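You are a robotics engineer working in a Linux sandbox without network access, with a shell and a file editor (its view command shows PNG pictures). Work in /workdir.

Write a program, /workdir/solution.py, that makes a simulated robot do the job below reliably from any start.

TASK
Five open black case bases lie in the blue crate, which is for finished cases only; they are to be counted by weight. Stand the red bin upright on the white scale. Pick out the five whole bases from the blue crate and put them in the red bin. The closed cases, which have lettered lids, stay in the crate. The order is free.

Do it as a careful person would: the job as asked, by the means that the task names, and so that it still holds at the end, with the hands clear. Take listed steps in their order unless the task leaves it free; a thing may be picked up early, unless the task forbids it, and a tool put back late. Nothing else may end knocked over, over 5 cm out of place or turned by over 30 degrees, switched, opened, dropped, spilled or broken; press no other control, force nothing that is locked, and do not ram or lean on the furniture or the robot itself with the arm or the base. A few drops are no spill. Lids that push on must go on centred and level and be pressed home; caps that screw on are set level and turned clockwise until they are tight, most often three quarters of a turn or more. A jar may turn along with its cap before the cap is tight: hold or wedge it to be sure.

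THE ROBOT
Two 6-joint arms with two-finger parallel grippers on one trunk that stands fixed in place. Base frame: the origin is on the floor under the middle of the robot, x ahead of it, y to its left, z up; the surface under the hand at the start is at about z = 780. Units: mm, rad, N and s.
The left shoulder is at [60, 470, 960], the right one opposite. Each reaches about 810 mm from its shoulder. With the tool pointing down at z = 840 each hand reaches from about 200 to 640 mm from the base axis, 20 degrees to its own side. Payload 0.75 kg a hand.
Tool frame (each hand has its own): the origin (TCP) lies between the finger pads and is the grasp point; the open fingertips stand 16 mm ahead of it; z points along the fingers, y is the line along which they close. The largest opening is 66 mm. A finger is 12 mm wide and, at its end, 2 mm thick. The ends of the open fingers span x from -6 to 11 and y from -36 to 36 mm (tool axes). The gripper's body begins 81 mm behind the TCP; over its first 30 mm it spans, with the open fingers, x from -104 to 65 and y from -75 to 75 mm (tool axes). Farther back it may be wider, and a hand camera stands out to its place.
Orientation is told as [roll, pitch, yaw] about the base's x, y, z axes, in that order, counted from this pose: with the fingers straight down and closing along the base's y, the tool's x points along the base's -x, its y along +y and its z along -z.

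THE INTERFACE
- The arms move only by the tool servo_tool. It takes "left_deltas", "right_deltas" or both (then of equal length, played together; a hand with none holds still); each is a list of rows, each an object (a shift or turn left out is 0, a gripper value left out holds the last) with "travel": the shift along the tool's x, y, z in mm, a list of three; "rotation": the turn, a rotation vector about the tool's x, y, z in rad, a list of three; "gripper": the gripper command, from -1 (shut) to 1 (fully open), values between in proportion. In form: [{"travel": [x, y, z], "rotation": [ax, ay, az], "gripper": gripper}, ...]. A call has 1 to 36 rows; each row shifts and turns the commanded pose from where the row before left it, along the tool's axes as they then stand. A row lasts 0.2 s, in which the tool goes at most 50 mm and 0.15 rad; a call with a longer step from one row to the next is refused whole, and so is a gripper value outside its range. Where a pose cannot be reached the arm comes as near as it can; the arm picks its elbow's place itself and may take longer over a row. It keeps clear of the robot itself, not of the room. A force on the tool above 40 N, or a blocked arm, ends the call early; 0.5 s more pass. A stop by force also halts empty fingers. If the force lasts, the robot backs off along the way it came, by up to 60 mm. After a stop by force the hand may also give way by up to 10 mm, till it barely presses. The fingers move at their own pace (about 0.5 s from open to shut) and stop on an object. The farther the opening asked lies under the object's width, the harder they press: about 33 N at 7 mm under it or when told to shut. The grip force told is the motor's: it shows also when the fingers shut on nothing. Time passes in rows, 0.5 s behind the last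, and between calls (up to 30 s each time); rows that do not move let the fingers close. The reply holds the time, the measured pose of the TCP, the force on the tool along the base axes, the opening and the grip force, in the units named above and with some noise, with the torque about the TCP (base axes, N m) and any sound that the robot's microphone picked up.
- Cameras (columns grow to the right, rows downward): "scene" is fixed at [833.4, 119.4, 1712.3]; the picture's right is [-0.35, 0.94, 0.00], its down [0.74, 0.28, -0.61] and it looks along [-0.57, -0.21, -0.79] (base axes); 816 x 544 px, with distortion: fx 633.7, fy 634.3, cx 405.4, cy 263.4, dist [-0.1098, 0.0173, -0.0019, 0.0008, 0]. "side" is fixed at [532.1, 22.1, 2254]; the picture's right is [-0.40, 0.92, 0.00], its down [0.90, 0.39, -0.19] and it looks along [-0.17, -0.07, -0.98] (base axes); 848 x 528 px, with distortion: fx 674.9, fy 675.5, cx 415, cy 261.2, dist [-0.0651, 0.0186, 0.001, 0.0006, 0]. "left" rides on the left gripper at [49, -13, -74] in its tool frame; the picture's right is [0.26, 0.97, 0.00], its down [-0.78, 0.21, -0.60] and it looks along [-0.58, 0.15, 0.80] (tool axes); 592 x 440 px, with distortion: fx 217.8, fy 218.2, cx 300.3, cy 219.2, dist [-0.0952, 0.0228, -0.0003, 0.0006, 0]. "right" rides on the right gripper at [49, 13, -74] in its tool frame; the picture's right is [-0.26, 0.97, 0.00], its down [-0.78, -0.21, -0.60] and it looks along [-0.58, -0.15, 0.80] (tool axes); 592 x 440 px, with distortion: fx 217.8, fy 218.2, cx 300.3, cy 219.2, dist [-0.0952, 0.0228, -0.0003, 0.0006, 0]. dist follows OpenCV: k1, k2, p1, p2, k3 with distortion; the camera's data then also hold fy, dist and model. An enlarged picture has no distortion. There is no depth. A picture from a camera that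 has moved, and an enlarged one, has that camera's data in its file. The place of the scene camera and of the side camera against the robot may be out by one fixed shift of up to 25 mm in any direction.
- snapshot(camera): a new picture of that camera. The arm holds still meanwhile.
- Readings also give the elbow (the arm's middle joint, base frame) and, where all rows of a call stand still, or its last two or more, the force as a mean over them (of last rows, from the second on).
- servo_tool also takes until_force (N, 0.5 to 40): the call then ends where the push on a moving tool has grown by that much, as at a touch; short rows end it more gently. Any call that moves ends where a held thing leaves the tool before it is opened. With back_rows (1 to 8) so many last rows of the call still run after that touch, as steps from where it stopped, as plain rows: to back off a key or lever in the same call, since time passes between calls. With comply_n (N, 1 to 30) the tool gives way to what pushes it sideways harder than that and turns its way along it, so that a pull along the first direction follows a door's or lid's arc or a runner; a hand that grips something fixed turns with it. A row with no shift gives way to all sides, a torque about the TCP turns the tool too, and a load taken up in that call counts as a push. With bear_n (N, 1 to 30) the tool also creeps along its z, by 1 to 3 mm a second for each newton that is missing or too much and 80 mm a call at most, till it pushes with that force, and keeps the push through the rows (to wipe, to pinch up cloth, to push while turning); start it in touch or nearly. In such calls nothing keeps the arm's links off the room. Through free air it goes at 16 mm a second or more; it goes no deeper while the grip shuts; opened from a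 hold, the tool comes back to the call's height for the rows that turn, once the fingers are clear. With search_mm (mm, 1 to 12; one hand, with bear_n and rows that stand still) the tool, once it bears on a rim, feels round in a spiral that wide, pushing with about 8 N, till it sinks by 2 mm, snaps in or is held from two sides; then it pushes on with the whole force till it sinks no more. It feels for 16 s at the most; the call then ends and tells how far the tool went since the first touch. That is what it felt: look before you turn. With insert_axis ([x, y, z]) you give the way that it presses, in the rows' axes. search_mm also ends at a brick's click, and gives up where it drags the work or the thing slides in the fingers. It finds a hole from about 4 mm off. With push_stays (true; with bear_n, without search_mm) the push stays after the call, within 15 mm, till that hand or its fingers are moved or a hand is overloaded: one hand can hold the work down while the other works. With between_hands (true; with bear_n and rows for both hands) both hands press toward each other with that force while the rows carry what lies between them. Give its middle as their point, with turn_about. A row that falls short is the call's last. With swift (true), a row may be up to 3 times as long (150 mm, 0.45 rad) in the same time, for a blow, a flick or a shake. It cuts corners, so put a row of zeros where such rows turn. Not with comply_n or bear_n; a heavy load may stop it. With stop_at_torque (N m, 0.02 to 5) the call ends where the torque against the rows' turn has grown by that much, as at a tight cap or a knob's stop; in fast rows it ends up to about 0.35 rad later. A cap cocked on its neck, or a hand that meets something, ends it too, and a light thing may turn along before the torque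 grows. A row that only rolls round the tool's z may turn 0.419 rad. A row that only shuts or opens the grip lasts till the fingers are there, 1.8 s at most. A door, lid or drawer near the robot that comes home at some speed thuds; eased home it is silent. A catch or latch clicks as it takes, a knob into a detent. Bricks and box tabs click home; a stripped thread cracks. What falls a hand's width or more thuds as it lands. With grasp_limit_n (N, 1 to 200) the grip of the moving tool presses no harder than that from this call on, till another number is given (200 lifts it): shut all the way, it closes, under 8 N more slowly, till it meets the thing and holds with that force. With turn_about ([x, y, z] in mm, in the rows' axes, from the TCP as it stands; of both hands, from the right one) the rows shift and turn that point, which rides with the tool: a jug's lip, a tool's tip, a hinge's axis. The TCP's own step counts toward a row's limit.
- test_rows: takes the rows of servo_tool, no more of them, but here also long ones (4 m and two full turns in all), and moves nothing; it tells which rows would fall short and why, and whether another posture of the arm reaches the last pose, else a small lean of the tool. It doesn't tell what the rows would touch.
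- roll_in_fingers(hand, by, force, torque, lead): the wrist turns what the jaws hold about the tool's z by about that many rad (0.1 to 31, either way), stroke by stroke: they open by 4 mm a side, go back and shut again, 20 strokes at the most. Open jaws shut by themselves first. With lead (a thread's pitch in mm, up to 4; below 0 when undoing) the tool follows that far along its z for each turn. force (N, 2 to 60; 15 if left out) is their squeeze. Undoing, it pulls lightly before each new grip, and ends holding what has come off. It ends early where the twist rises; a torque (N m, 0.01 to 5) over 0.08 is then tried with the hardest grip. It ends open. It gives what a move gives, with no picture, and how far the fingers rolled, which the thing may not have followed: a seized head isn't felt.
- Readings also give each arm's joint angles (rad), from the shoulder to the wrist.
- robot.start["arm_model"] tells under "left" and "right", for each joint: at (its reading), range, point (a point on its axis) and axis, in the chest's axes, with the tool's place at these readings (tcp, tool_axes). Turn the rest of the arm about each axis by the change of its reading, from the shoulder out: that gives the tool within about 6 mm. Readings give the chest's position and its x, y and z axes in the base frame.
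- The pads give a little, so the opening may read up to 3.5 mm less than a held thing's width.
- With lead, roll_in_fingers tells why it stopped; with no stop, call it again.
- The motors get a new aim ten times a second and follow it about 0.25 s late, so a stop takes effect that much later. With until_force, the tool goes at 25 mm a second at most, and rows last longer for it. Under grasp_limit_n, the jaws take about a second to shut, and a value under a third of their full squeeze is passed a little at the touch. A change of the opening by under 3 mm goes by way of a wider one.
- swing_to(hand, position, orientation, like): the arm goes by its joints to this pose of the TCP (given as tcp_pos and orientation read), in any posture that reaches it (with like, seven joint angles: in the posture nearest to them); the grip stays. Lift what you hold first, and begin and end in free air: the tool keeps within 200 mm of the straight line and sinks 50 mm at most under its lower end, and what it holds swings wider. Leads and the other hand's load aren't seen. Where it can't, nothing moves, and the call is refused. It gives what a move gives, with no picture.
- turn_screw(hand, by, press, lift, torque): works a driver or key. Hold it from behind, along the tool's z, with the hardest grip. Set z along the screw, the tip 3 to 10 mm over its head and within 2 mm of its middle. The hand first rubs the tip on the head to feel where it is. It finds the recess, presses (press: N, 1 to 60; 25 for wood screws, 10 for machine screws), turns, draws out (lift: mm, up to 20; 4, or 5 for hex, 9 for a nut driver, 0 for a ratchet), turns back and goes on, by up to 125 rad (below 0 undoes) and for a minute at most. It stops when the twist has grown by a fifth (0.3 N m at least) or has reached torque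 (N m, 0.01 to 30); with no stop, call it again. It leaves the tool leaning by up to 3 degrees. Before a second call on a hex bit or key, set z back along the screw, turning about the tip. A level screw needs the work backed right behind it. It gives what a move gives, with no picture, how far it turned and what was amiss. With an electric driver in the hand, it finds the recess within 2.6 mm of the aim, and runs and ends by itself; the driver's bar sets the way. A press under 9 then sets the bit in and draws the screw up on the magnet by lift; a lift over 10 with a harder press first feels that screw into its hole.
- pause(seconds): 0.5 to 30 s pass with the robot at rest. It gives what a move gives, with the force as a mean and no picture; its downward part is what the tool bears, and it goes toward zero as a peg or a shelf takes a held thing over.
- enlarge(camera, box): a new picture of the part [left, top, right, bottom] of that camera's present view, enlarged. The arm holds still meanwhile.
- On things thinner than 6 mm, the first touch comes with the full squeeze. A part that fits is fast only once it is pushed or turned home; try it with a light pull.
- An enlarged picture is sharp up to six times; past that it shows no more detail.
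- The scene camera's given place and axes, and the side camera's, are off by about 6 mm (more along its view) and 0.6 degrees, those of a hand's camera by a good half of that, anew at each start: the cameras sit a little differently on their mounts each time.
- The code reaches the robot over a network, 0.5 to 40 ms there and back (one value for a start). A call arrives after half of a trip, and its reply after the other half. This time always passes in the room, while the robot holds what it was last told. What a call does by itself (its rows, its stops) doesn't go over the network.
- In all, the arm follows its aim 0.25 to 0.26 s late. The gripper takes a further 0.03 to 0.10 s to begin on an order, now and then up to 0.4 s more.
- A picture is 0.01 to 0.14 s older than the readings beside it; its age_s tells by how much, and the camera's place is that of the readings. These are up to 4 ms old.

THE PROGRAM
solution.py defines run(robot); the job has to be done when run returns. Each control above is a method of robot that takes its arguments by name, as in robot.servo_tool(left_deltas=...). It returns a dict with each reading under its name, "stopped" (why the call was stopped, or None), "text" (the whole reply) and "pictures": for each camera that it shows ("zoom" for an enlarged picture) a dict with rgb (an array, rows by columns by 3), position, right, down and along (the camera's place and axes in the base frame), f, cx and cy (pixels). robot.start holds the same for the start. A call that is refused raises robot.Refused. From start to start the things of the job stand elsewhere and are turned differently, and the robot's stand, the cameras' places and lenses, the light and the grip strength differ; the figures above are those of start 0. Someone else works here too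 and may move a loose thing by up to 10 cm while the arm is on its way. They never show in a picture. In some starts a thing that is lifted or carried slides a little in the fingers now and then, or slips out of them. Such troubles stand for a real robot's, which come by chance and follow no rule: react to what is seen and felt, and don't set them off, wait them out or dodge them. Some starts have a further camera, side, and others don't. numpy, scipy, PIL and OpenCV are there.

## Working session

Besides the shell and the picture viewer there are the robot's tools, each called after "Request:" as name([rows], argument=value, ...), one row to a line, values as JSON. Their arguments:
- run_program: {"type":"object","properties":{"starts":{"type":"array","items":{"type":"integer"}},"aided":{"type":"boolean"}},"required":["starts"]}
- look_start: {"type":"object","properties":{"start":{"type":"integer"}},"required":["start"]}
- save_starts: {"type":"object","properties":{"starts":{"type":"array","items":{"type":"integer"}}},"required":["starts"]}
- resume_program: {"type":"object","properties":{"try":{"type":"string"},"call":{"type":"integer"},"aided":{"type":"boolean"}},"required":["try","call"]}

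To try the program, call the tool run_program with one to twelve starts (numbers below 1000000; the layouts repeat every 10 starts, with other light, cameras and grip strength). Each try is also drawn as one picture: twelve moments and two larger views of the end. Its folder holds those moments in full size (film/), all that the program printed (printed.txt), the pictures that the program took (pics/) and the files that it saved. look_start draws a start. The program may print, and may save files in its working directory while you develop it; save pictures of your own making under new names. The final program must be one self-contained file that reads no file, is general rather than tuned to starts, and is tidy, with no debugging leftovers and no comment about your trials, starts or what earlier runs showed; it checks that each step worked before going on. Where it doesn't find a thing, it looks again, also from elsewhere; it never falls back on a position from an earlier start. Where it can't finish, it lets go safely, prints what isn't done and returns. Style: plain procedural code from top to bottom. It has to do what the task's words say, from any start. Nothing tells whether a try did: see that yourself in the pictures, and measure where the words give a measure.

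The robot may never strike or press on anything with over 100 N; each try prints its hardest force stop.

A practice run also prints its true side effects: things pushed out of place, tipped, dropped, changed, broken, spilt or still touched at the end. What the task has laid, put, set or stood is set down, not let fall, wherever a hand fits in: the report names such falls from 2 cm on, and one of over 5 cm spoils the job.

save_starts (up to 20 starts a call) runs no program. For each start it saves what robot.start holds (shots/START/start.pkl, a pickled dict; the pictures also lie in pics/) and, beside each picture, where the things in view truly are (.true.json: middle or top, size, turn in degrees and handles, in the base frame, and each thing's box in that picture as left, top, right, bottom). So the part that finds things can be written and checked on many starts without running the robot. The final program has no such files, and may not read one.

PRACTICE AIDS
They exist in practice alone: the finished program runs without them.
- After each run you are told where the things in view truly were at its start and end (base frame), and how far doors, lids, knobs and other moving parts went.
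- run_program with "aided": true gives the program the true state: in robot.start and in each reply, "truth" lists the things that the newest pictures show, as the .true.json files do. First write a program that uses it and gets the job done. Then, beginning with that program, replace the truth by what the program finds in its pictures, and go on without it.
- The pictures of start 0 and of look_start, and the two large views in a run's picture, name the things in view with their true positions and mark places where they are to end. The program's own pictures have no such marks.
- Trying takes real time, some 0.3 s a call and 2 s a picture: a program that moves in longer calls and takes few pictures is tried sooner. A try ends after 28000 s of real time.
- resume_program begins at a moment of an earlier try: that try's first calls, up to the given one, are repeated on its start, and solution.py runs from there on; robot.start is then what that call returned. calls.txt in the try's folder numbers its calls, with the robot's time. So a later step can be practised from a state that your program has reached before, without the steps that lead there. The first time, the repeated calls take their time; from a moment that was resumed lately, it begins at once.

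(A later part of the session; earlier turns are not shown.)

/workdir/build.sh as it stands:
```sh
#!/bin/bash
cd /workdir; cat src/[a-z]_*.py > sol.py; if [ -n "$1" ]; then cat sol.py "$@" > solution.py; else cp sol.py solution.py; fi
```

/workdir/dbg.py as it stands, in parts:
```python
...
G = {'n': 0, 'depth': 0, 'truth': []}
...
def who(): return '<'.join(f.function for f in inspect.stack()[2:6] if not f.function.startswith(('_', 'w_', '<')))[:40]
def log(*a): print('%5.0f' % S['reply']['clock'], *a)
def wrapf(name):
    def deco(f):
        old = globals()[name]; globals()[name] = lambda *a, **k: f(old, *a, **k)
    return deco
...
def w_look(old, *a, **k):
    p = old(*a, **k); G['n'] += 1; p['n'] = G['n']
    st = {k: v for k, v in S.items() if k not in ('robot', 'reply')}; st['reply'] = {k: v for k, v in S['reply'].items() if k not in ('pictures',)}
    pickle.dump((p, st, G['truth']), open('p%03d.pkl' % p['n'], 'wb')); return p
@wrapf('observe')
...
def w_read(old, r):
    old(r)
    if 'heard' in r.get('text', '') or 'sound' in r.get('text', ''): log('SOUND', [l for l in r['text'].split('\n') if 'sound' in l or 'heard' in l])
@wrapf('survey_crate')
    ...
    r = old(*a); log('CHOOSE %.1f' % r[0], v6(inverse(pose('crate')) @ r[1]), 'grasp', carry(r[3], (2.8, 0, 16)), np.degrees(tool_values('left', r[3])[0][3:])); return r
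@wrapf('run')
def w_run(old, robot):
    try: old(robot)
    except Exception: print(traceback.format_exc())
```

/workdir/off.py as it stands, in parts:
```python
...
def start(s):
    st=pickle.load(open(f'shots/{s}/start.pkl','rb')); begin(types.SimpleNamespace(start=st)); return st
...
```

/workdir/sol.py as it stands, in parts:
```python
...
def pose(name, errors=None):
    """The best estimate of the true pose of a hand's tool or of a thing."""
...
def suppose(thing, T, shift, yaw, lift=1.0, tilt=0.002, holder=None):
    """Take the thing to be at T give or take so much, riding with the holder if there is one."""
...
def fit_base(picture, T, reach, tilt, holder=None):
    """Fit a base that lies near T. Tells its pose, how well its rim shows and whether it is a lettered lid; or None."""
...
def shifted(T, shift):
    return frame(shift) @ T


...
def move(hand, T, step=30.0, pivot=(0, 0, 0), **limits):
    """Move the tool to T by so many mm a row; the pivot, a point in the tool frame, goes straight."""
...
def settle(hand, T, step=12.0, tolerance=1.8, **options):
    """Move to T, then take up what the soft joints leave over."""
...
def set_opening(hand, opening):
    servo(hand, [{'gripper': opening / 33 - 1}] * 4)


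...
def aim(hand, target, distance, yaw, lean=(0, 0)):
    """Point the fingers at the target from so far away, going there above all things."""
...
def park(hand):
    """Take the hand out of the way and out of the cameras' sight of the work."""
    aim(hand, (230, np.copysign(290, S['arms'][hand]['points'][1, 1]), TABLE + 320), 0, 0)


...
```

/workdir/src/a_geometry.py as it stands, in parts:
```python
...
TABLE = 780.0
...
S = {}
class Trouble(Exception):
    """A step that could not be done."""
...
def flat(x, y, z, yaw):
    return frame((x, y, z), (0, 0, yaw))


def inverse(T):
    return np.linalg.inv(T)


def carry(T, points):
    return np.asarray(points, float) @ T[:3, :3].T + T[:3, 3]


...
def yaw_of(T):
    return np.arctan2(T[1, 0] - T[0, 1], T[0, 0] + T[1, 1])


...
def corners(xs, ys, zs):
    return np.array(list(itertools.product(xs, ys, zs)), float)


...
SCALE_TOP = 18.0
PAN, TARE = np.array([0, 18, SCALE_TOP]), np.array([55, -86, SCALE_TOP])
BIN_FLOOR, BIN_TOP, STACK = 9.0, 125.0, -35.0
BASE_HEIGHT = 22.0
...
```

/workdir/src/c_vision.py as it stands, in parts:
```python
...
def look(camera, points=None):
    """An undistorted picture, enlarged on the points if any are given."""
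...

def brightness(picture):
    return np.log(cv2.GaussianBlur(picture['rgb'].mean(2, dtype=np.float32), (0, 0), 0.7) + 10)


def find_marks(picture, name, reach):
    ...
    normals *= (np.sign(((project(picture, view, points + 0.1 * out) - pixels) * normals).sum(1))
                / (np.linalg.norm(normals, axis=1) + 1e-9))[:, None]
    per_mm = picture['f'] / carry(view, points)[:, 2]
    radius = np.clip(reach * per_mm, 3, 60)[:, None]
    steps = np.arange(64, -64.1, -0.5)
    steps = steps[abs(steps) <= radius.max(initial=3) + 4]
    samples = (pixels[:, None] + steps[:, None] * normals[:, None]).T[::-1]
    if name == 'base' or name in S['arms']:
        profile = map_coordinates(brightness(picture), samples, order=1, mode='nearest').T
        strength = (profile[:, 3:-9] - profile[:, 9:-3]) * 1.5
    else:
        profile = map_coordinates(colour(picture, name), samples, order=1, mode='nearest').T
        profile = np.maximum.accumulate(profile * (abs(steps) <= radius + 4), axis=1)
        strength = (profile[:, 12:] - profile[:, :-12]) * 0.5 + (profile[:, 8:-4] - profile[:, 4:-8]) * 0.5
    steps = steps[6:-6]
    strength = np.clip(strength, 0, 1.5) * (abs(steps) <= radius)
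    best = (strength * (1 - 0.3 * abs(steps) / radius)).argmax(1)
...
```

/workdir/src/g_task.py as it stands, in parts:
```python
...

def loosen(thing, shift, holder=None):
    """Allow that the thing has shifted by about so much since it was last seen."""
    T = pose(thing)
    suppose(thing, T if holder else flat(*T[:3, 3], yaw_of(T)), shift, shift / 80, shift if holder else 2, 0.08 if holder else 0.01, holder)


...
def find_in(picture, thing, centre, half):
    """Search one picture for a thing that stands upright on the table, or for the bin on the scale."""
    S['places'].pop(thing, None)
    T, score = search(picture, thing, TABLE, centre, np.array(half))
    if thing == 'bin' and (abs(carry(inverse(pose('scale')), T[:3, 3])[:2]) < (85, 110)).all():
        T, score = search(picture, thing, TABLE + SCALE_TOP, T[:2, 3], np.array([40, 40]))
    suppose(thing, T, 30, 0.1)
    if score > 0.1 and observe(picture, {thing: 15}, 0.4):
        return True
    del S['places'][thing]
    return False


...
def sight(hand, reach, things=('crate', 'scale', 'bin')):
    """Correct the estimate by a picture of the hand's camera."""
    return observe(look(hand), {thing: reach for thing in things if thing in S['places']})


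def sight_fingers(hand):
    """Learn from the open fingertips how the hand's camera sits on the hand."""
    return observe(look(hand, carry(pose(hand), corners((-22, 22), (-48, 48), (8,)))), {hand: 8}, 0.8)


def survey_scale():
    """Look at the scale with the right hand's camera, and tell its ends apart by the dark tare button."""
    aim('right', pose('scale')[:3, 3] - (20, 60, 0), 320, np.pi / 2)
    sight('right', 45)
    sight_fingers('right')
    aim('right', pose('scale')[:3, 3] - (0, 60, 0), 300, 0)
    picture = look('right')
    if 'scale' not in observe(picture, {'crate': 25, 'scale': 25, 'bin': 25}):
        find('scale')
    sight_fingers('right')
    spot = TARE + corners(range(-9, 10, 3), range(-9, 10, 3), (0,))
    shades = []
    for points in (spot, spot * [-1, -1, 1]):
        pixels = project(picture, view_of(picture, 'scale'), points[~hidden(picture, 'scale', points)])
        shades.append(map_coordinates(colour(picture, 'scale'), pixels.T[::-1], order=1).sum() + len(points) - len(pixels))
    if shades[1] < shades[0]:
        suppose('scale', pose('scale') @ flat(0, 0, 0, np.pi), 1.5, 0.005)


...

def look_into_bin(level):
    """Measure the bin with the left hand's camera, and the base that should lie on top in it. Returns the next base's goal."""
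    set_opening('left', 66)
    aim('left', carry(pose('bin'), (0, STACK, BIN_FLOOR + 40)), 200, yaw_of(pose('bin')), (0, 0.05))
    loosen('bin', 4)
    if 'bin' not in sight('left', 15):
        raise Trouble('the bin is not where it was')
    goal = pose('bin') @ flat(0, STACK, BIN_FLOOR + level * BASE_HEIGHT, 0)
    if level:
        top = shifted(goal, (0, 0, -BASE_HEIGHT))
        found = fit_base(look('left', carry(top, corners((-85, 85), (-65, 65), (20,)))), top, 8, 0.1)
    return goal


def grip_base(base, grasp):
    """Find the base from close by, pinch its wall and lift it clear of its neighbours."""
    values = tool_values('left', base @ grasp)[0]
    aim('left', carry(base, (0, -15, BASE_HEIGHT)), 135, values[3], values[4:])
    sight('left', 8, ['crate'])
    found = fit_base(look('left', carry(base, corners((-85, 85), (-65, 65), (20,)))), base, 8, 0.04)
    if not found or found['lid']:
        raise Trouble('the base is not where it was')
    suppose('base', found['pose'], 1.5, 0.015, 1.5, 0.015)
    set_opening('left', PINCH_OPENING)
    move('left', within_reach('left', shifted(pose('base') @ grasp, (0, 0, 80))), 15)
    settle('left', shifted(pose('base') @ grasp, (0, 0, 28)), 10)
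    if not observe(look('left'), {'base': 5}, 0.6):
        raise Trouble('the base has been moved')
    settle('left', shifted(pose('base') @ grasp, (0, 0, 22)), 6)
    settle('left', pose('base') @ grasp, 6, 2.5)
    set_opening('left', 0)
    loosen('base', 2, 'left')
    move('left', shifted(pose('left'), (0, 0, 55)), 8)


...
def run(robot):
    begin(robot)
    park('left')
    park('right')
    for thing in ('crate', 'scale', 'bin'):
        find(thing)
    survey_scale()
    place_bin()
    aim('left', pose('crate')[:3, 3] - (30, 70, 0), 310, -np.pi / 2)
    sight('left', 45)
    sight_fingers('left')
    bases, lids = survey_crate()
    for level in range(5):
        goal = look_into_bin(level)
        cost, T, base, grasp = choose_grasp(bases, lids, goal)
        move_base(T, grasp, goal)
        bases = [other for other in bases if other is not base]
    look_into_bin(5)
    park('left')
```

```bash
cd /workdir && ls runs/010_start0 && cat runs/010_start0/printed.txt | cut -c1-230 && tail -5 runs/010_start0/calls.txt | cut -c1-200
```

```text
calls.txt
film
film.png
o001.jpg
o002.jpg
o003.jpg
o004.jpg
o005.jpg
o006.jpg
o007.jpg
o008.jpg
o009.jpg
o010.jpg
o011.jpg
o012.jpg
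o013.jpg
o014.jpg
o015.jpg
o016.jpg
o017.jpg
o018.jpg
o019.jpg
o020.jpg
o021.jpg
o022.jpg
o023.jpg
o024.jpg
o025.jpg
o026.jpg
o027.jpg
o028.jpg
o029.jpg
o030.jpg
o031.jpg
o032.jpg
o033.jpg
o034.jpg
o035.jpg
o036.jpg
o037.jpg
o038.jpg
o039.jpg
o040.jpg
o041.jpg
p001.pkl
p002.pkl
p003.pkl
p004.pkl
p005.pkl
p006.pkl
p007.pkl
p008.pkl
p009.pkl
p010.pkl
p011.pkl
p012.pkl
p013.pkl
p014.pkl
p015.pkl
p016.pkl
p017.pkl
p018.pkl
p019.pkl
p020.pkl
p021.pkl
p022.pkl
p023.pkl
p024.pkl
p025.pkl
p026.pkl
p027.pkl
p028.pkl
p029.pkl
p030.pkl
p031.pkl
p032.pkl
p033.pkl
p034.pkl
p035.pkl
p036.pkl
p037.pkl
p038.pkl
p039.pkl
p040.pkl
p041.pkl
pics
printed.txt
solution.py
    2 mv l aim<park<run [ 230.  290. 1100.] d171 err [ 4.3 -4.7  0.4 -0.1  0.  -0.2] F [ 7. -9.  6.] q3 1.77
    4 mv r aim<park<run [ 230. -290. 1100.] d197 err [ 1.   3.2  1.   0.3 -0.1  0. ] F [ 8. 10.  7.] q3 1.78
    4 pic 1 scene find_in<find<run  | crate 484/526 d[ 7.7  1.7  8.8  0.3 -0.1 -0.4]
    4 pic 2 scene find_in<find<run  | scale 133/133 d[-2.4 -1.4 -0.6  0.  -0.1 -0.2]
    4 pic 3 scene find_in<find<run  | bin 364/413 d[ 3.3  2.1  5.1 -0.2 -0.3 -0.6] at[ 337.2 -379.8  780.4   -0.    -0.   -23.1]
   12 mv r aim<survey_scale<run [ 276. -153. 1100.] d141 err [-2.7 -7.4  0.8  0.1 -0.1 -0.4] F [ -9. -13. -10.] q3 1.35
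   13 pic 4 right sight<survey_scale<run  | crate 322/353 d[ 18.5 -18.3 -14.6  -1.6  -0.3   0.9] | scale 180/180 d[ 21.2 -21.3  -8.6  -1.5  -0.3   0.9] | bin 145/198 d[31.5 -7.1  0.5 -1.3 -0.9  1.1] at[ 350.9 -386.9  780.6   -0.  
   16 pic 5 right sight_fingers<survey_scale<run  | right 164/175 mount [ 0.6 -2.8  0.2]
   20 mv r aim<survey_scale<run [ 307. -164. 1079.] d53 err [-1.4  3.   3.3  0.1 -0.2  0.8] F [0. 2. 6.] q3 1.34
   21 pic 6 right survey_scale<run  | crate NO 15/16 | scale 180/180 d[ 0.6  3.4  1.4  0.6  0.  -0.3] | bin 294/336 d[-3.9  2.3 -2.5  0.5  0.3 -0.3] at[ 350.6 -389.2  780.2   -0.    -0.   -22.5]
   26 pic 7 right sight_fingers<survey_scale<run  | right 170/177 mount [ 0.4 -3.1  0.4]
   26 pic 8 scene confirm<place_bin<run  | bin 353/413 d[-0.7  0.1 -0.2  0.2 -0.1 -0.5] at[ 350.7 -389.5  780.     0.1   -0.1  -22.9]
   26 pic 9 side confirm<place_bin<run  | bin 266/392 d[-13.4   1.5   6.4   0.1   0.3   0. ] at[ 350.4 -389.1  780.2    0.2   -0.   -22.9]
   28 open right 66 65.9 0.0
   32 mv r aim<grip_bin<stand_bin [ 350. -389. 1120.] d234 err [ 4.5  2.4 -9.   0.3  1.1 -0.5] F [ 7.  3. -1.] q3 1.57
   34 pic 10 right find_in<grip_bin<stand_bin  | bin 164/179 d[ 2.3 -2.5  2.9  0.2 -0.2  0.3] at[ 350.8 -391.   780.5    0.    -0.   -22.2]
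   36 mv r aim<grip_bin<stand_bin [ 420. -410.  999.] d130 err [-2.3 -2.1 13.6  0.4 -1.2 -0.2] F [3. 1. 7.] q3 1.71
   38 pic 11 right sight<grip_bin<stand_bin  | crate 162/186 d[ 2.9  0.6  1.4  0.  -0.1  0.1] | scale NO 3/16 | bin 96/102 d[ 2.6  0.3  0.3  0.1 -0.1 -0.1] at[ 351.  -394.   780.2   -0.    -0.   -22.2]
   41 mv r settle<grip_bin<stand_bin [ 420. -413.  937.] d74 err [ 1.3 -0.3 -1.   0.2 -0.7  0.1] F [3. 0. 7.] q3 1.86
   43 pic 12 right sight<grip_bin<stand_bin  | bin 64/68 d[ 0.6 -0.9 -0.5 -0.   0.1  0.1] at[ 351.1 -394.5  779.8   -0.     0.1  -22.1]
   45 open right 40 40.0 0.0
   47 mv r settle<grip_bin<stand_bin [ 420. -414.  889.] d46 err [ 2.1  0.6  3.9  0.1 -0.1 -0.1] F [ 2. -0.  7.] q3 1.93
   48 mv r settle<grip_bin<stand_bin [ 420. -414.  889.] d4 err [-0.  -0.7 -0.7 -0.3  0.   0.2] F [ 4. -1.  7.] q3 1.94
   50 open right 0 2.7 33.1
   51 mv r settle<carry_bin<stand_bin [ 419. -414.  924.] d37 err [ -5.7  -0.9 -16.8  -0.3   2.4  -0.2] F [ -1.   0. -13.] q3 1.90
   52 mv r settle<carry_bin<stand_bin [ 419. -414.  924.] d18 err [-0.9 -0.1 -2.1 -0.1  0.2  0.1] F [  0.  -2. -12.] q3 1.88
   53 pic 13 scene confirm<carry_bin<stand_bin  | bin 309/413 d[ 1.6  5.  -2.9  1.4 -2.6 -0.8] at[ 352.5 -390.7  813.     0.7   -2.7  -22.9]
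   53 pic 14 side confirm<carry_bin<stand_bin  | bin 203/383 d[ 0.2  0.4  1.3  0.2 -0.2 -0.2] at[ 352.6 -390.7  813.1    0.8   -3.   -23.1]
   57 mv r settle<carry_bin<stand_bin [ 417. -315.  922.] d98 err [ 3.3 -1.9 12.4  0.1 -2.4  0.1] F [-16.  -7.  -8.] q3 1.73
   58 mv r settle<carry_bin<stand_bin [ 417. -315.  922.] d13 err [ 0.1  0.8  1.7 -0.3 -0.   0.1] F [-16.  -7.  -8.] q3 1.72
   59 pic 15 scene confirm<carry_bin<stand_bin  | bin 251/409 d[ 0.6  0.8  0.5 -0.3  0.2  0.2] at[ 345.5 -293.2  819.2   -0.5    0.3  -21.7]
   59 pic 16 side confirm<carry_bin<stand_bin  | bin 162/391 d[-0.3 -0.5 -1.2  0.2 -0.1 -0.1] at[ 345.2 -293.4  818.5   -0.3    0.3  -21.8]
   64 mv r settle<carry_bin<stand_bin [ 353. -368.  923.] d84 err [-0.7  2.4 -6.4 -0.3  1.4  0.8] F [16.  6. -3.] q3 2.07
   64 mv r settle<carry_bin<stand_bin [ 353. -368.  923.] d7 err [ 0.1 -0.5 -0.3  0.2  0.1 -0.2] F [14.  6. -4.] q3 2.08
   65 pic 17 scene confirm<carry_bin<stand_bin  | bin 269/408 d[ 0.6 -1.5  0.8 -1.1 -1.7  0.7] at[ 343.9 -295.5  818.    -2.1   -0.4  -89.2]
   65 pic 18 side confirm<carry_bin<stand_bin  | bin 200/410 d[-0.4  1.8  2.4  0.8  0.2 -0. ] at[ 345.1 -295.   819.2   -1.5   -0.9  -89.1]
   70 mv r settle<carry_bin<stand_bin [ 309. -186.  919.] d188 err [-0.3 -4.1  4.8 -0.4 -1.1 -0.1] F [-11. -12.  -6.] q3 1.88
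   70 mv r settle<carry_bin<stand_bin [ 309. -186.  919.] d6 err [-0.6 -0.3 -0.7 -0.4 -0.1 -0.1] F [-12. -11.  -4.] q3 1.87
   71 pic 19 scene confirm<carry_bin<stand_bin  | bin 247/412 d[-3.   2.1 -0.  -0.1  1.2  0. ] at[ 304.3 -106.9  816.     0.7    0.7  -89.6]
   71 pic 20 side confirm<carry_bin<stand_bin  | bin 198/410 d[0.  1.7 1.  0.9 0.  0.2] at[ 305.8 -106.9  817.7    1.3    0.1  -89.4]
   74 mv r settle<carry_bin<stand_bin [ 307. -162.  912.] d25 err [ 1.8 -0.   0.7  0.5 -0.1  0.3] F [-11. -13.  -7.] q3 1.80
   75 pic 21 scene confirm<carry_bin<stand_bin  | bin 203/275 d[-0.6  0.8  0.6 -0.2 -0.2  0.1] at[304.5 -83.  811.2   0.2   0.4 -89.1]
   75 pic 22 side confirm<carry_bin<stand_bin  | bin 182/381 d[ 1.1 -0.  -1.3  0.5 -0.1  0.1] at[304.4 -83.7 810.8   0.5  -0.  -89. ]
   77 mv r settle<stand_bin<place_bin [ 306. -163.  908.] d6 err [ 2.6  2.8  4.   0.3 -0.5 -0.2] F [-1. -2.  0.] q3 1.79
   78 mv r settle<stand_bin<place_bin [ 306. -163.  908.] d6 err [ 0.9  1.6  1.   0.1 -0.1 -0.4] F [1. 2. 2.] q3 1.80
   79 mv r settle<stand_bin<place_bin [ 306. -163.  908.] d2 err [-0.7 -0.4 -1.7 -0.1  0.1  0.2] F [5. 5. 6.] q3 1.81
   80 mv r settle<stand_bin<place_bin [ 306. -163.  908.] d2 err [-0.7 -0.5 -1.6 -0.2  0.1  0.2] F [-0. -1.  1.] q3 1.81
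   81 mv r stand_bin<place_bin<run [ 306. -163.  897.] d9 err [ 0.1  2.2  9.1  0.8 -0.   0.2] F [ 2.  4. 17.] q3 1.81
   83 open right 30 29.9 0.0
   85 mv r rise<let_go_of_bin<place_bin [ 306. -161.  995.] d89 err [ -1.   -3.1 -20.8  -1.9   1.8  -0.1] F [ -1.  -1. -10.] q3 1.66
   86 mv r rise<aim<park [ 305. -164.  995.] d21 err [-0.4 -0.7 -1.4 -0.   0.   0.1] F [ -1.   0. -11.] q3 1.61
   88 mv r aim<park<place_bin [ 230. -290. 1100.] d181 err [-1.   2.4  6.6  1.6 -0.9 -0.1] F [ 7. 10.  7.] q3 1.77
   88 pic 23 scene confirm<place_bin<run  | bin 227/267 d[ 0.7  1.2  0.   0.1 -0.   0. ] at[302.6 -82.  804.3   0.1  -0.1 -89.3]
   88 pic 24 side confirm<place_bin<run  | bin 237/439 d[ 0.2 -0.4 -0.7  0.3  0.4 -0.2] at[302.3 -82.2 803.6   0.5  -0.  -89.5]
   90 mv r aim<park<place_bin [ 230. -290. 1100.] d7 err [-1.5 -1.8  4.5  0.6 -0.7 -0.1] F [4. 6. 6.] q3 1.78
   94 mv l aim<run [ 315.  133. 1091.] d177 err [-2.6  3.1 -0.7  0.1 -0.1  0.6] F [-9. 14. -9.] q3 1.18
   95 pic 25 left sight<run  | crate 130/142 d[  4.9  -4.  -13.9   0.6   0.9  -0.1] | scale NO 0/14 | bin 92/95 d[  4.6   3.2 -17.7  -1.    0.5  -0.1] at[302.6 -83.1 802.4   0.3   0.  -89.5]
   99 pic 26 left sight_fingers<run  | left NO 46/177
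  103 mv l aim<survey_crate [ 287.  159. 1102.] d25 err [ 1.7 -0.9  1.6 -0.1 -0.1 -0.3] F [-6.  9. -6.] q3 1.16
  104 pic 27 left sight<survey_crate  | crate 216/216 d[ 8.2  0.1  2.4 -0.2 -1.1  0.6] | scale NO 0/14 | bin NO 0/0
  116 mv l aim<survey_crate [ 407.  246. 1102.] d150 err [-1.7  1.4 -6.9  1.   1.2  0.3] F [-8.  4. -8.] q3 1.25
  117 pic 29 left sight<survey_crate  | crate 136/136 d[-0.2 -4.8  2.4 -0.3  0.  -0.2] | scale NO 0/0 | bin 22/22 d[ 4.6 -1.5  3.4  0.  -0.3 -0.2] at[304.  -83.9 801.7   0.2  -0.  -89.7]
  134 mv l aim<survey_crate [ 401.  166. 1103.] d85 err [-0.3 -0.1  4.1 -0.7 -1.1  0.2] F [-18.  18. -15.] q3 0.78
  135 pic 31 left sight<survey_crate  | crate 198/200 d[-0.2  0.  -0.8 -0.   0.4  0.2] | scale NO 0/0 | bin 110/114 d[-0.   0.7 -1.5 -0.4  0.1  0.2] at[304.4 -84.3 801.    0.3   0.  -89.8]
  146 mv l aim<survey_crate [ 291.  245. 1102.] d135 err [ 3.8 -2.4 -2.4  0.9  0.8 -0.3] F [ 10. -10.   8.] q3 1.61
  148 pic 33 left sight<survey_crate  | crate 130/130 d[-1.2 -1.2  1.  -0.1  0.1 -0.2] | scale NO 0/0 | bin 106/106 d[ 0.7 -2.3  1.5 -0.2 -0.  -0.3] at[304.3 -83.8 801.1   0.2   0.2 -89.8]
  152 survey base [  65.8 -110.1    7.7    1.4   -0.6    0.3]
  152 survey base [-76.    9.8   9.5  -1.3  -0.6   0.6]
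  152 survey base [ -62.2 -109.6    9.8    1.5    1.1   -0.2]
  152 survey base [66.6 10.  33.1  0.3 -0.1  3. ]
  152 survey base [-61.9 111.   12.3   2.6  -0.7   3.6]
  152 survey lid [ 58.5 116.1  37.2   6.2   1.3   1.7]
  162 open left 66 66.0 0.0
  167 mv l aim<look_into_bin<run [ 258.  -44. 1046.] d296 err [-2.8  0.9  5.6 -0.1 -0.7 -0.3] F [ -9.  27. -12.] q3 0.73
  168 pic 35 left sight<look_into_bin<run  | crate 77/84 d[-1.3  2.1 -0.9  0.3  0.1  0.1] | scale NO 2/54 | bin 121/189 d[ 2.  -3.8 -2.9 -0.   0.5  0. ] at[301.8 -87.1 800.3   0.2   0.1 -90. ]
  168 CHOOSE 1.0 [  65.2 -110.8    7.6    0.9    2.1 -179.6] grasp [ 20. -37.   7.] [ 0. -8. -0.]
  181 mv l aim<grip_base<move_base [434. 103. 995.] d238 err [-0.6 -0.6 -2.2 -0.5  0.5  0.4] F [-22.  20.  -9.] q3 0.74
  182 mv l aim<grip_base<move_base [434. 103. 945.] d47 err [ 2.4 -0.   4.1 -0.4 -0.4  0.1] F [ 5. -4.  6.] q3 0.81
  184 pic 36 left sight<grip_base<move_base  | crate 98/98 d[-0.  -0.6  1.5 -0.1  0.   0.1]
  186 pic 37 fit_base grip_base<move_base<run (array([-0.5, -0.6,  0.7,  0.5, -0. , -0.2]), array([ 417. ,   91.9,  790. ,    0.9,    1.1, -179.9]), np.float64(0.84), np.False_)
  188 open left 20.0 20.0 0.1
  189 mv l grip_base<move_base<run [396. 129. 893.] d70 err [  0.5   2.5 -15.2   1.4   1.    0.1] F [ 16. -16.  -2.] q3 1.27
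  191 mv l settle<grip_base<move_base [396. 129. 841.] d37 err [ 1.7 -3.6 17.3 -1.5 -1.2 -0.4] F [ 4. -5.  4.] q3 1.34
  192 mv l settle<grip_base<move_base [396. 129. 841.] d18 err [-0.3 -1.2  1.  -0.3 -0.3  0.2] F [-0.  2.  4.] q3 1.35
  193 pic 38 left grip_base<move_base<run  | base 122/123 d[-1.6  0.5  2.2  0.   0.   0.1] at[ 417.4   91.9  790.7    0.7    1.3 -179.9]
  194 mv l settle<grip_base<move_base [397. 128. 836.] d5 err [-2.4  0.1  0.1 -0.   0.  -0. ] F [-2.  3.  4.] q3 1.35
  195 mv l settle<grip_base<move_base [397. 128. 836.] d2 err [-1.3  0.3 -2.7  0.3  0.2 -0. ] F [-15.  13.   0.] q3 1.35
  196 mv l settle<grip_base<move_base [397. 128. 836.] d3 err [ 0.5  0.5 -1.7  0.3  0.2 -0. ] F [-14.  12.  -1.] q3 1.34
  197 mv l settle<grip_base<move_base [397. 128. 836.] d2 err [ 1.   0.1 -1.5  0.1  0.  -0.1] F [ 2. -2.  2.] q3 1.34
  198 mv l settle<grip_base<move_base [397. 128. 814.] d21 err [ 3.4 -2.   6.8 -0.6 -0.7  0. ] F [ 3. -5.  6.] q3 1.35
  199 mv l settle<grip_base<move_base [397. 128. 814.] d8 err [ 0.1 -0.2  0.1 -0.4 -0.  -0.1] F [ 4. -3.  6.] q3 1.36
  200 SOUND ['heard: pop']
  200 open left 0 0.8 33.0
  202 mv l grip_base<move_base<run [396. 128. 869.] d55 err [ -6.3   5.5 -23.    1.9   2.2   0.1] F [-2.  2. -8.] q3 1.33
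  204 pic 39 left check_hold<move_base<run  | base 56/58 d[-0.   0.2 -0.1 -1.2  1.2  0.9] at[ 410.8   97.6  821.4   -0.7    6.1 -178.7]
  207 mv l move_base<run [ 373.  165. 1000.] d158 err [-0.6 -2.2  0.5 -0.2 -0.2 -0.1] F [-1.  2. -9.] q3 1.23
  213 mv l move_base<run [ 227.   67. 1012.] d174 err [ 3.   1.5  7.4  0.2 -1.   0.1] F [  7. -14.   3.] q3 1.65
  215 mv l move_base<run [ 227. -103. 1002.] d172 err [-1.4  2.2 10.2 -0.8 -0.8  0.2] F [-7. 23. -7.] q3 0.74
  216 pic 40 left check_hold<move_base<run  | base 57/58 d[ 0.  -0.1 -0.   0.2  0.8  0.6] at[264.9 -85.4 990.2  -1.8 -10.7 -89. ]
  219 mv l settle<move_base<run [ 227. -102. 1001.] d11 err [-0.2 -0.2  1.2 -0.1 -0.2  0.4] F [-10.  29. -10.] q3 0.72
  222 mv l settle<move_base<run [ 228. -105.  946.] d57 err [ 1.1 -0.5 -1.4 -0.   0.4 -0.2] F [-9. 31. -8.] q3 0.72
  224 mv l settle<move_base<run [ 229. -106.  902.] d42 err [-0.8 -0.6  1.4 -0.1 -0.3 -0.1] F [-8. 25. -3.] q3 0.74
  225 mv l settle<move_base<run [ 229. -106.  868.] d36 err [-0.1 -0.  -0.2  0.4  0.  -0.1] F [-8. 22. -1.] q3 0.78
  227 mv l settle<move_base<run [ 230. -107.  847.] d20 err [ 1.3 -1.6  4.7 -0.9 -0.4 -0.2] F [ 1. -7.  6.] q3 0.80
  228 mv l settle<move_base<run [ 230. -107.  847.] d5 err [-0.5  1.2 -3.9  0.2  0.2  0.1] F [-8. 23. -1.] q3 0.80
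  228 mv l settle<move_base<run [ 230. -107.  847.] d4 err [ 0.  -0.  -1.4  0.5  0.3 -0. ] F [-10.  30.  -1.] q3 0.77
  230 mv l settle<move_base<run [ 231. -106.  836.] d10 err [ 0.2 -2.   4.4 -0.4 -0.5 -0.1] F [ 2. -7.  6.] q3 0.79
  230 mv l settle<move_base<run [ 231. -106.  836.] d5 err [-0.9  0.7 -1.5  0.1  0.1 -0. ] F [-2.  6.  4.] q3 0.81
  232 open left 20.0 20.6 0.1
  234 mv l move_base<run [ 229. -106.  868.] d33 err [ -0.3   6.2 -29.7   2.5   1.4   0.3] F [-2.  4. -9.] q3 0.81
  236 mv l move_base<run [ 229. -106.  902.] d65 err [ 0.3  0.7  0.1 -0.  -0.   0.2] F [ -0.   3. -10.] q3 0.74
  238 mv l move_base<run [ 228. -105.  946.] d43 err [-0.2 -1.1  1.6  0.1 -0.2 -0.1] F [  4. -11.  -4.] q3 0.70
  239 mv l move_base<run [ 227. -102. 1001.] d54 err [-3.  -0.7  3.6 -0.4 -0.5 -0.3] F [  5. -20.   1.] q3 0.73
  241 open left 66 65.7 0.2
  243 mv l aim<look_into_bin<run [ 255.  -46. 1044.] d74 err [-0.6 -0.   1.4 -0.4  0.1 -0. ] F [ 1. -4. -4.] q3 0.77
  244 pic 41 left sight<look_into_bin<run  | crate 65/77 d[-0.2  1.1 -0.2  0.1  0.   0.1] | scale NO 12/54 | bin NO 87/191
Traceback (most recent call last):
  File "solution.py", line 1100, in w_run
    try: old(robot)
         ~~~^^^^^^^
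  File "solution.py", line 1021, in run
    goal = look_into_bin(level)
  File "solution.py", line 950, in look_into_bin
    raise Trouble('the bin is not where it was')
<run_path>.Trouble: the bin is not where it was

137 239.4 s servo_tool
138 241.0 s servo_tool
139 242.6 s servo_tool
140 244.0 s pause
141 244.0 s enlarge
```

View /workdir/start0/pics/000_scene.png

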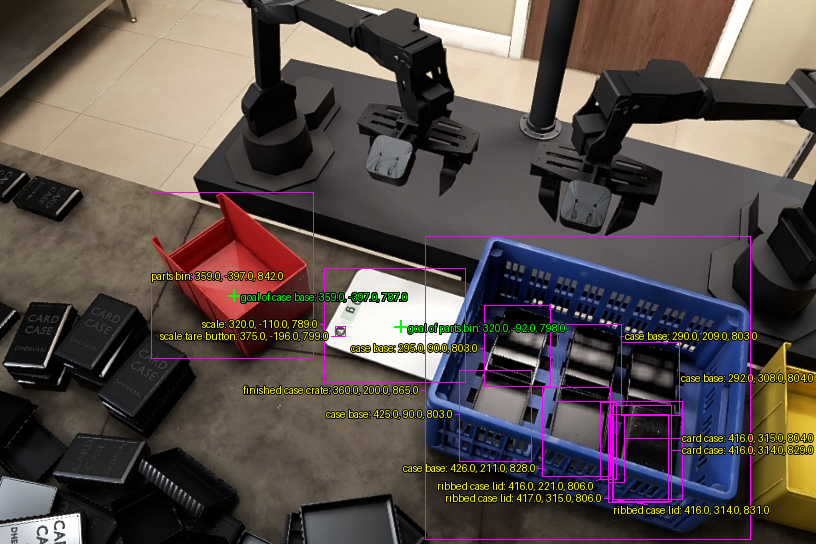

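```bash
cd /workdir && cat mont.py gam.py && python3 gam.py a 2 1.0 runs/010_start0/o035.jpg runs/010_start0/o041.jpg runs/010_start0/o026.jpg runs/010_start0/o025.jpg; ls v
```

```text
import cv2,numpy as np,sys
def montage(ims,cols,w=None):
    h=max(i.shape[0] for i in ims); w=max(i.shape[1] for i in ims)
    rows=(len(ims)+cols-1)//cols
    M=np.zeros((rows*h,cols*w,3),np.uint8)
    for k,i in enumerate(ims):
        if i.ndim==2: i=cv2.cvtColor(i,cv2.COLOR_GRAY2BGR)
        M[k//cols*h:k//cols*h+i.shape[0],k%cols*w:k%cols*w+i.shape[1]]=i
    return M
if __name__=='__main__':
    out,cols=sys.argv[1],int(sys.argv[2])
    cv2.imwrite(out,montage([cv2.imread(f) for f in sys.argv[3:]],cols))
import cv2,numpy as np,sys
from mont import montage
g=float(sys.argv[3])
ims=[(255*(cv2.imread(f)/255.)**g).astype(np.uint8) for f in sys.argv[4:]]
cv2.imwrite(sys.argv[1],montage(ims,int(sys.argv[2])))
a.png
b.pngTraceback (most recent call last):
  File "/workdir/gam.py", line 5, in <module>
    cv2.imwrite(sys.argv[1],montage(ims,int(sys.argv[2])))
    ~~~~~~~~~~~^^^^^^^^^^^^^^^^^^^^^^^^^^^^^^^^^^^^^^^^^^^
cv2.error: OpenCV(4.12.0) /io/opencv/modules/imgcodecs/src/loadsave.cpp:1051: error: (-2:Unspecified error) could not find a writer for the specified extension in function 'imwrite_'
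```

View /workdir/v/a.png

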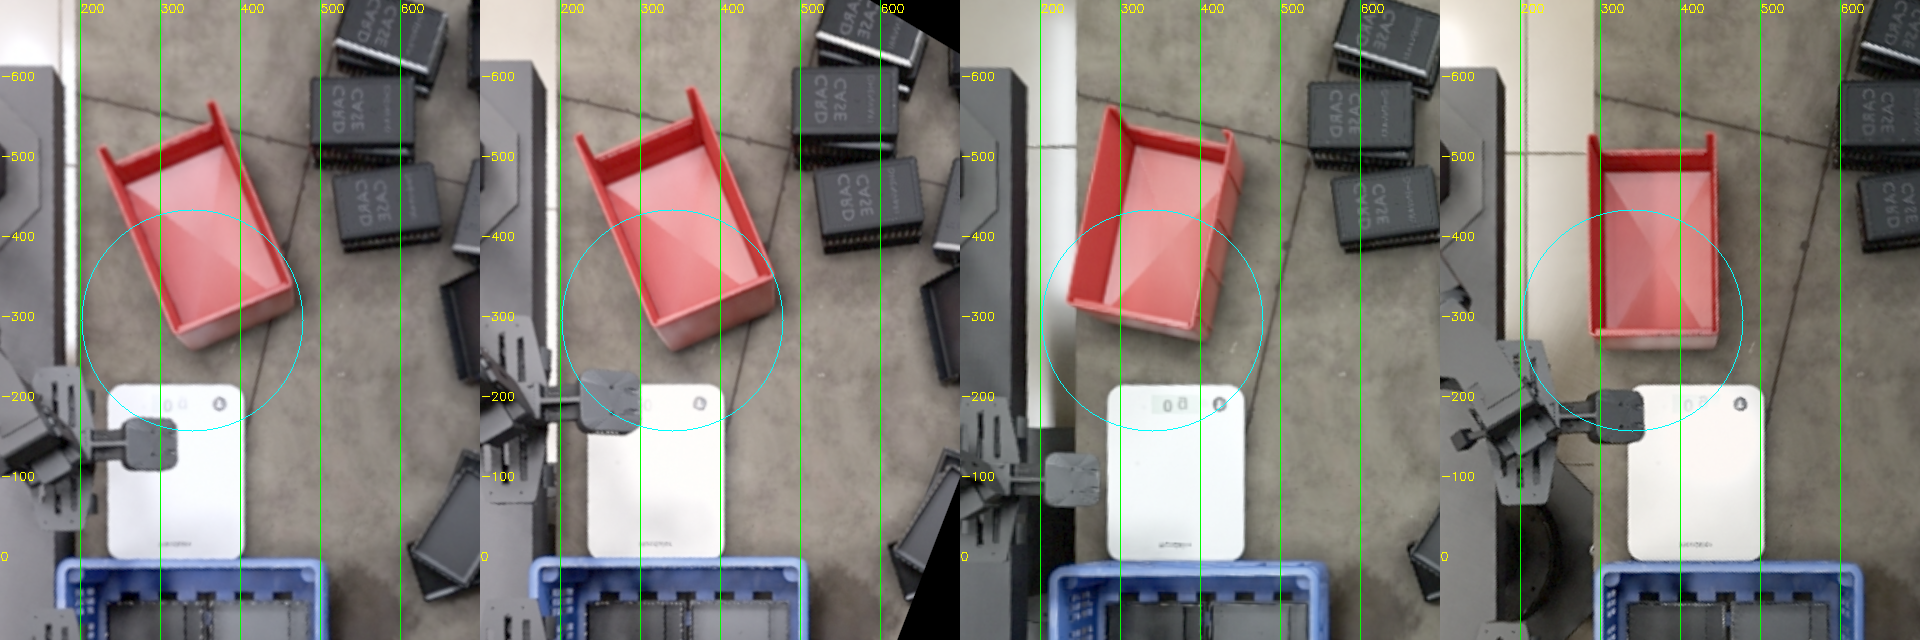

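```bash
cd /workdir && python3 gam.py v/a.png 2 1.0 runs/010_start0/o035.jpg runs/010_start0/o041.jpg runs/010_start0/o026.jpg runs/010_start0/o025.jpg
```

```text
(no output)
```

View /workdir/v/a.png

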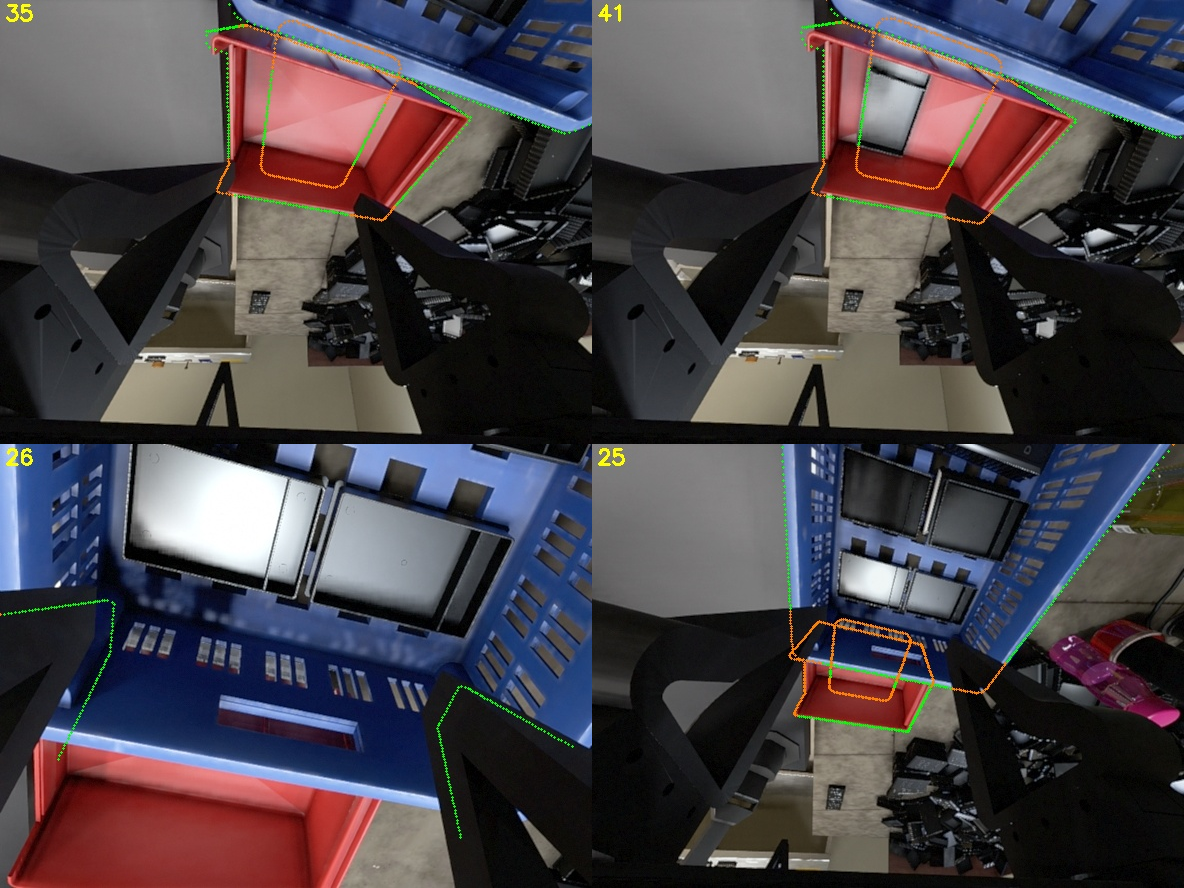

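```bash
cd /workdir && python3 - <<'E'
import re
def sub(f,a,b,c=1):
    s=open(f).read(); assert a in s,(f,a); open(f,'w').write(s.replace(a,b,c))
sub('src/a_geometry.py','9.0, 125.0, -35.0','4.0, 125.0, -35.0')
sub('src/c_vision.py','''def brightness(picture):
    return np.log(cv2.GaussianBlur(picture['rgb'].mean(2, dtype=np.float32), (0, 0), 0.7) + 10)''','''def brightness(picture, blend=np.mean):
    return np.log(cv2.GaussianBlur(blend(np.float32(picture['rgb']), axis=2), (0, 0), 0.7) + 10)''')
sub('src/c_vision.py',"map_coordinates(brightness(picture), samples,","map_coordinates(brightness(picture, np.mean if name == 'base' else np.max), samples,")
g='src/g_task.py'
sub(g,'''def loosen(thing, shift, holder=None):
    """Allow that the thing has shifted by about so much since it was last seen."""
    T = pose(thing)
    suppose(thing, T if holder else flat(*T[:3, 3], yaw_of(T)), shift, shift / 80, shift if holder else 2, 0.08 if holder else 0.01, holder)
''','''def over_scale(T):
    return (abs(carry(inverse(pose('scale')), T[:3, 3])[:2]) < (85, 110)).all()


def loosen(thing, shift, holder=None):
    """Allow that the thing, held by that hand or else standing, has shifted by about so much since it was last seen."""
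    T = pose(thing)
    if holder:
        suppose(thing, T, shift, shift / 40, shift, 0.08, holder)
    else:
        suppose(thing, flat(*T[:2, 3], TABLE + SCALE_TOP * (thing == 'bin' and over_scale(T)), yaw_of(T)), shift, shift / 80)
''')
sub(g,"(abs(carry(inverse(pose('scale')), T[:3, 3])[:2]) < (85, 110)).all():\n        T, score","over_scale(T):\n        T, score")
sub(g,'''def survey_scale():
    """Look at the scale with the right hand's camera, and tell its ends apart by the dark tare button."""
''','''def survey_scale():
    """Look at the scale with both hands' cameras, and tell its ends apart by the dark tare button."""
    for opening, offset in ((54, (20, 110, 0)), (30, (0, 90, 0))):
        set_opening('left', opening)
        aim('left', pose('scale')[:3, 3] + offset, 280, -np.pi / 2)
        sight('left', 45)
        sight_fingers('left')
    park('left')
''')
s=open(g).read()
a=s.index('def look_into_bin'); b=s.index('def grip_base')
s=s[:a]+'''def look_into_bin(level):
    """Measure the bin with the left hand's camera, and the base that should lie on top in it. Returns the next base's goal."""
    set_opening('left', 66)
    aim('left', carry(pose('bin'), (0, -75, 40)), 190, yaw_of(pose('bin')) + np.pi / 2)
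    loosen('bin', 4)
    if 'bin' not in sight('left', 12, ('crate', 'bin')):
        raise Trouble('the bin is not where it was')
    goal = pose('bin') @ flat(0, STACK, BIN_FLOOR + level * BASE_HEIGHT, 0)
    if level:
        top = shifted(goal, (0, 0, -BASE_HEIGHT))
        found = fit_base(look('left', carry(top, corners((-85, 85), (-65, 65), (20,)))), top, 8, 0.1)
    return goal


'''+s[b:]
s=s.replace("    loosen('base', 2, 'left')\n    move('left', shifted(pose('left'), (0, 0, 55)), 8)","    loosen('base', 2, 'left')\n    settle('left', shifted(pose('left'), (0, 0, 55)), 8, 8)")
s=s.replace("""    aim('left', pose('crate')[:3, 3] - (30, 70, 0), 310, -np.pi / 2)
    sight('left', 45)
    sight_fingers('left')
""","    set_opening('left', 66)\n")
open(g,'w').write(s)
d='dbg.py'
sub(d,"def log(*a): print('%5.0f' % S['reply']['clock'], *a)","LOG = open('log.txt', 'w')\ndef log(*a): print('%4.0f' % S['reply']['clock'], *a, file=LOG, flush=True)")
sub(d,"""    if 'heard' in r.get""","""    if r.get('stopped'): log('STOP', r['stopped']); print('STOP', r['clock'], r['stopped'])
    if 'heard' in r.get""")
s=open(d).read()
s=s.replace("""@wrapf('run')
def w_run(old, robot):
    try: old(robot)
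    except Exception: print(traceback.format_exc())
""","""class Spy:
    def __init__(self, robot): self.r = robot; self.calls = [('start', {}, {k: v for k, v in robot.start.items() if k != 'pictures'})]
    def __getattr__(self, n):
        f = getattr(self.r, n)
        if n in ('start', 'Refused'): return f
        def g(**k):
            r = f(**k); self.calls.append((n, k, {k: v for k, v in r.items() if k != 'pictures'}))
            if r.get('truth'): G['truth'] = r['truth']
            return r
        return g
@wrapf('run')
def w_run(old, robot):
    spy = Spy(robot)
    try: old(spy)
    except Exception: print(traceback.format_exc()[-900:]); log(traceback.format_exc())
    pickle.dump(spy.calls, open('calls.pkl', 'wb'))
""")
s=s.replace("pickle.dump((p, st, G['truth'])","pickle.dump((p, st, G['truth'])")
open(d,'w').write(s)
E
./build.sh dbg.py; python3 -c "import sol"; df -h . | tail -1; du -sh runs/010_start0
```

```text
/dev/vda        252G  2.5G   79G   4% /
72M	runs/010_start0
```

Request:
run_program(starts=[0], aided=true)

```text
start 0: the program ran to its end; ended at 316 s after 165 calls; force stops 0; side effects: none; picture: runs/011_start0/film.png
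truly, at the start (base frame, mm): parts bin middle [359.0, -397.0, 842.0], turned -23.0 degrees; scale pan top [320.0, -92.0, 798.0], turned 0.0 degrees; case base middle [425.0, 90.0, 803.0], turned 0.0 degrees; case base middle [290.0, 209.0, 803.0], turned 0.0 degrees; case base middle [295.0, 90.0, 803.0], turned 0.0 degrees; case base middle [426.0, 211.0, 828.0], turned 3.0 degrees; case base middle [292.0, 308.0, 804.0], turned 3.0 degrees; finished case crate middle [360.0, 200.0, 865.0], turned -90.0 degrees; scale middle [320.0, -110.0, 789.0], turned 0.0 degrees; scale tare button middle [375.0, -196.0, 799.0], slid to -0.0 (shut 0.0, open 2.0); ribbed case lid middle [416.0, 221.0, 806.0], turned 2.0 degrees; card case middle [416.0, 221.0, 803.0], turned 2.0 degrees; ribbed case lid middle [416.0, 314.0, 831.0], turned 1.0 degrees; card case middle [416.0, 314.0, 829.0], turned 1.0 degrees; ribbed case lid middle [417.0, 315.0, 806.0], turned -1.0 degrees; card case middle [416.0, 315.0, 804.0], turned -1.0 degrees
truly, at the end (base frame, mm): parts bin middle [311.0, -89.0, 860.0], turned -90.0 degrees; scale pan top [320.0, -92.0, 798.0], turned 0.0 degrees; case base middle [275.0, -90.0, 813.0], turned 87.0 degrees; case base middle [290.0, 209.0, 803.0], turned 0.0 degrees; case base middle [293.0, 90.0, 803.0], turned 0.0 degrees; case base middle [426.0, 211.0, 828.0], turned 3.0 degrees; case base middle [291.0, 308.0, 805.0], turned 3.0 degrees; finished case crate middle [360.0, 200.0, 865.0], turned -90.0 degrees; ribbed case lid middle [416.0, 314.0, 833.0], turned 1.0 degrees; card case middle [416.0, 314.0, 830.0], turned 1.0 degrees; ribbed case lid middle [417.0, 315.0, 808.0], turned -1.0 degrees; ribbed case lid middle [416.0, 221.0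, 806.0], turned 2.0 degrees; card case middle [416.0, 315.0, 803.0], turned -1.0 degrees; card case middle [416.0, 221.0, 803.0], turned 2.0 degrees; parts bin middle [330.0, 550.0, 842.0], turned -87.0 degrees; scale tare button middle [375.0, -196.0, 799.0], slid to -0.0 (shut 0.0, open 2.0)
truly, parts that move: scale tare button slides from 0 (shut) to 2 (open) mm: -0 at the start, -0 to -0 on the way, -0 at the end
Traceback (most recent call last):
  File "solution.py", line 1124, in w_run
    try: old(spy)
         ~~~^^^^^
  File "solution.py", line 1034, in run
    move_base(T, grasp, goal)
    ~~~~~~~~~^^^^^^^^^^^^^^^^
  File "solution.py", line 1002, in move_base
    grip_base(base, grasp)
    ~~~~~~~~~^^^^^^^^^^^^^
  File "solution.py", line 978, in grip_base
    raise Trouble('the base is not where it was')
<run_path>.Trouble: the base is not where it was
```

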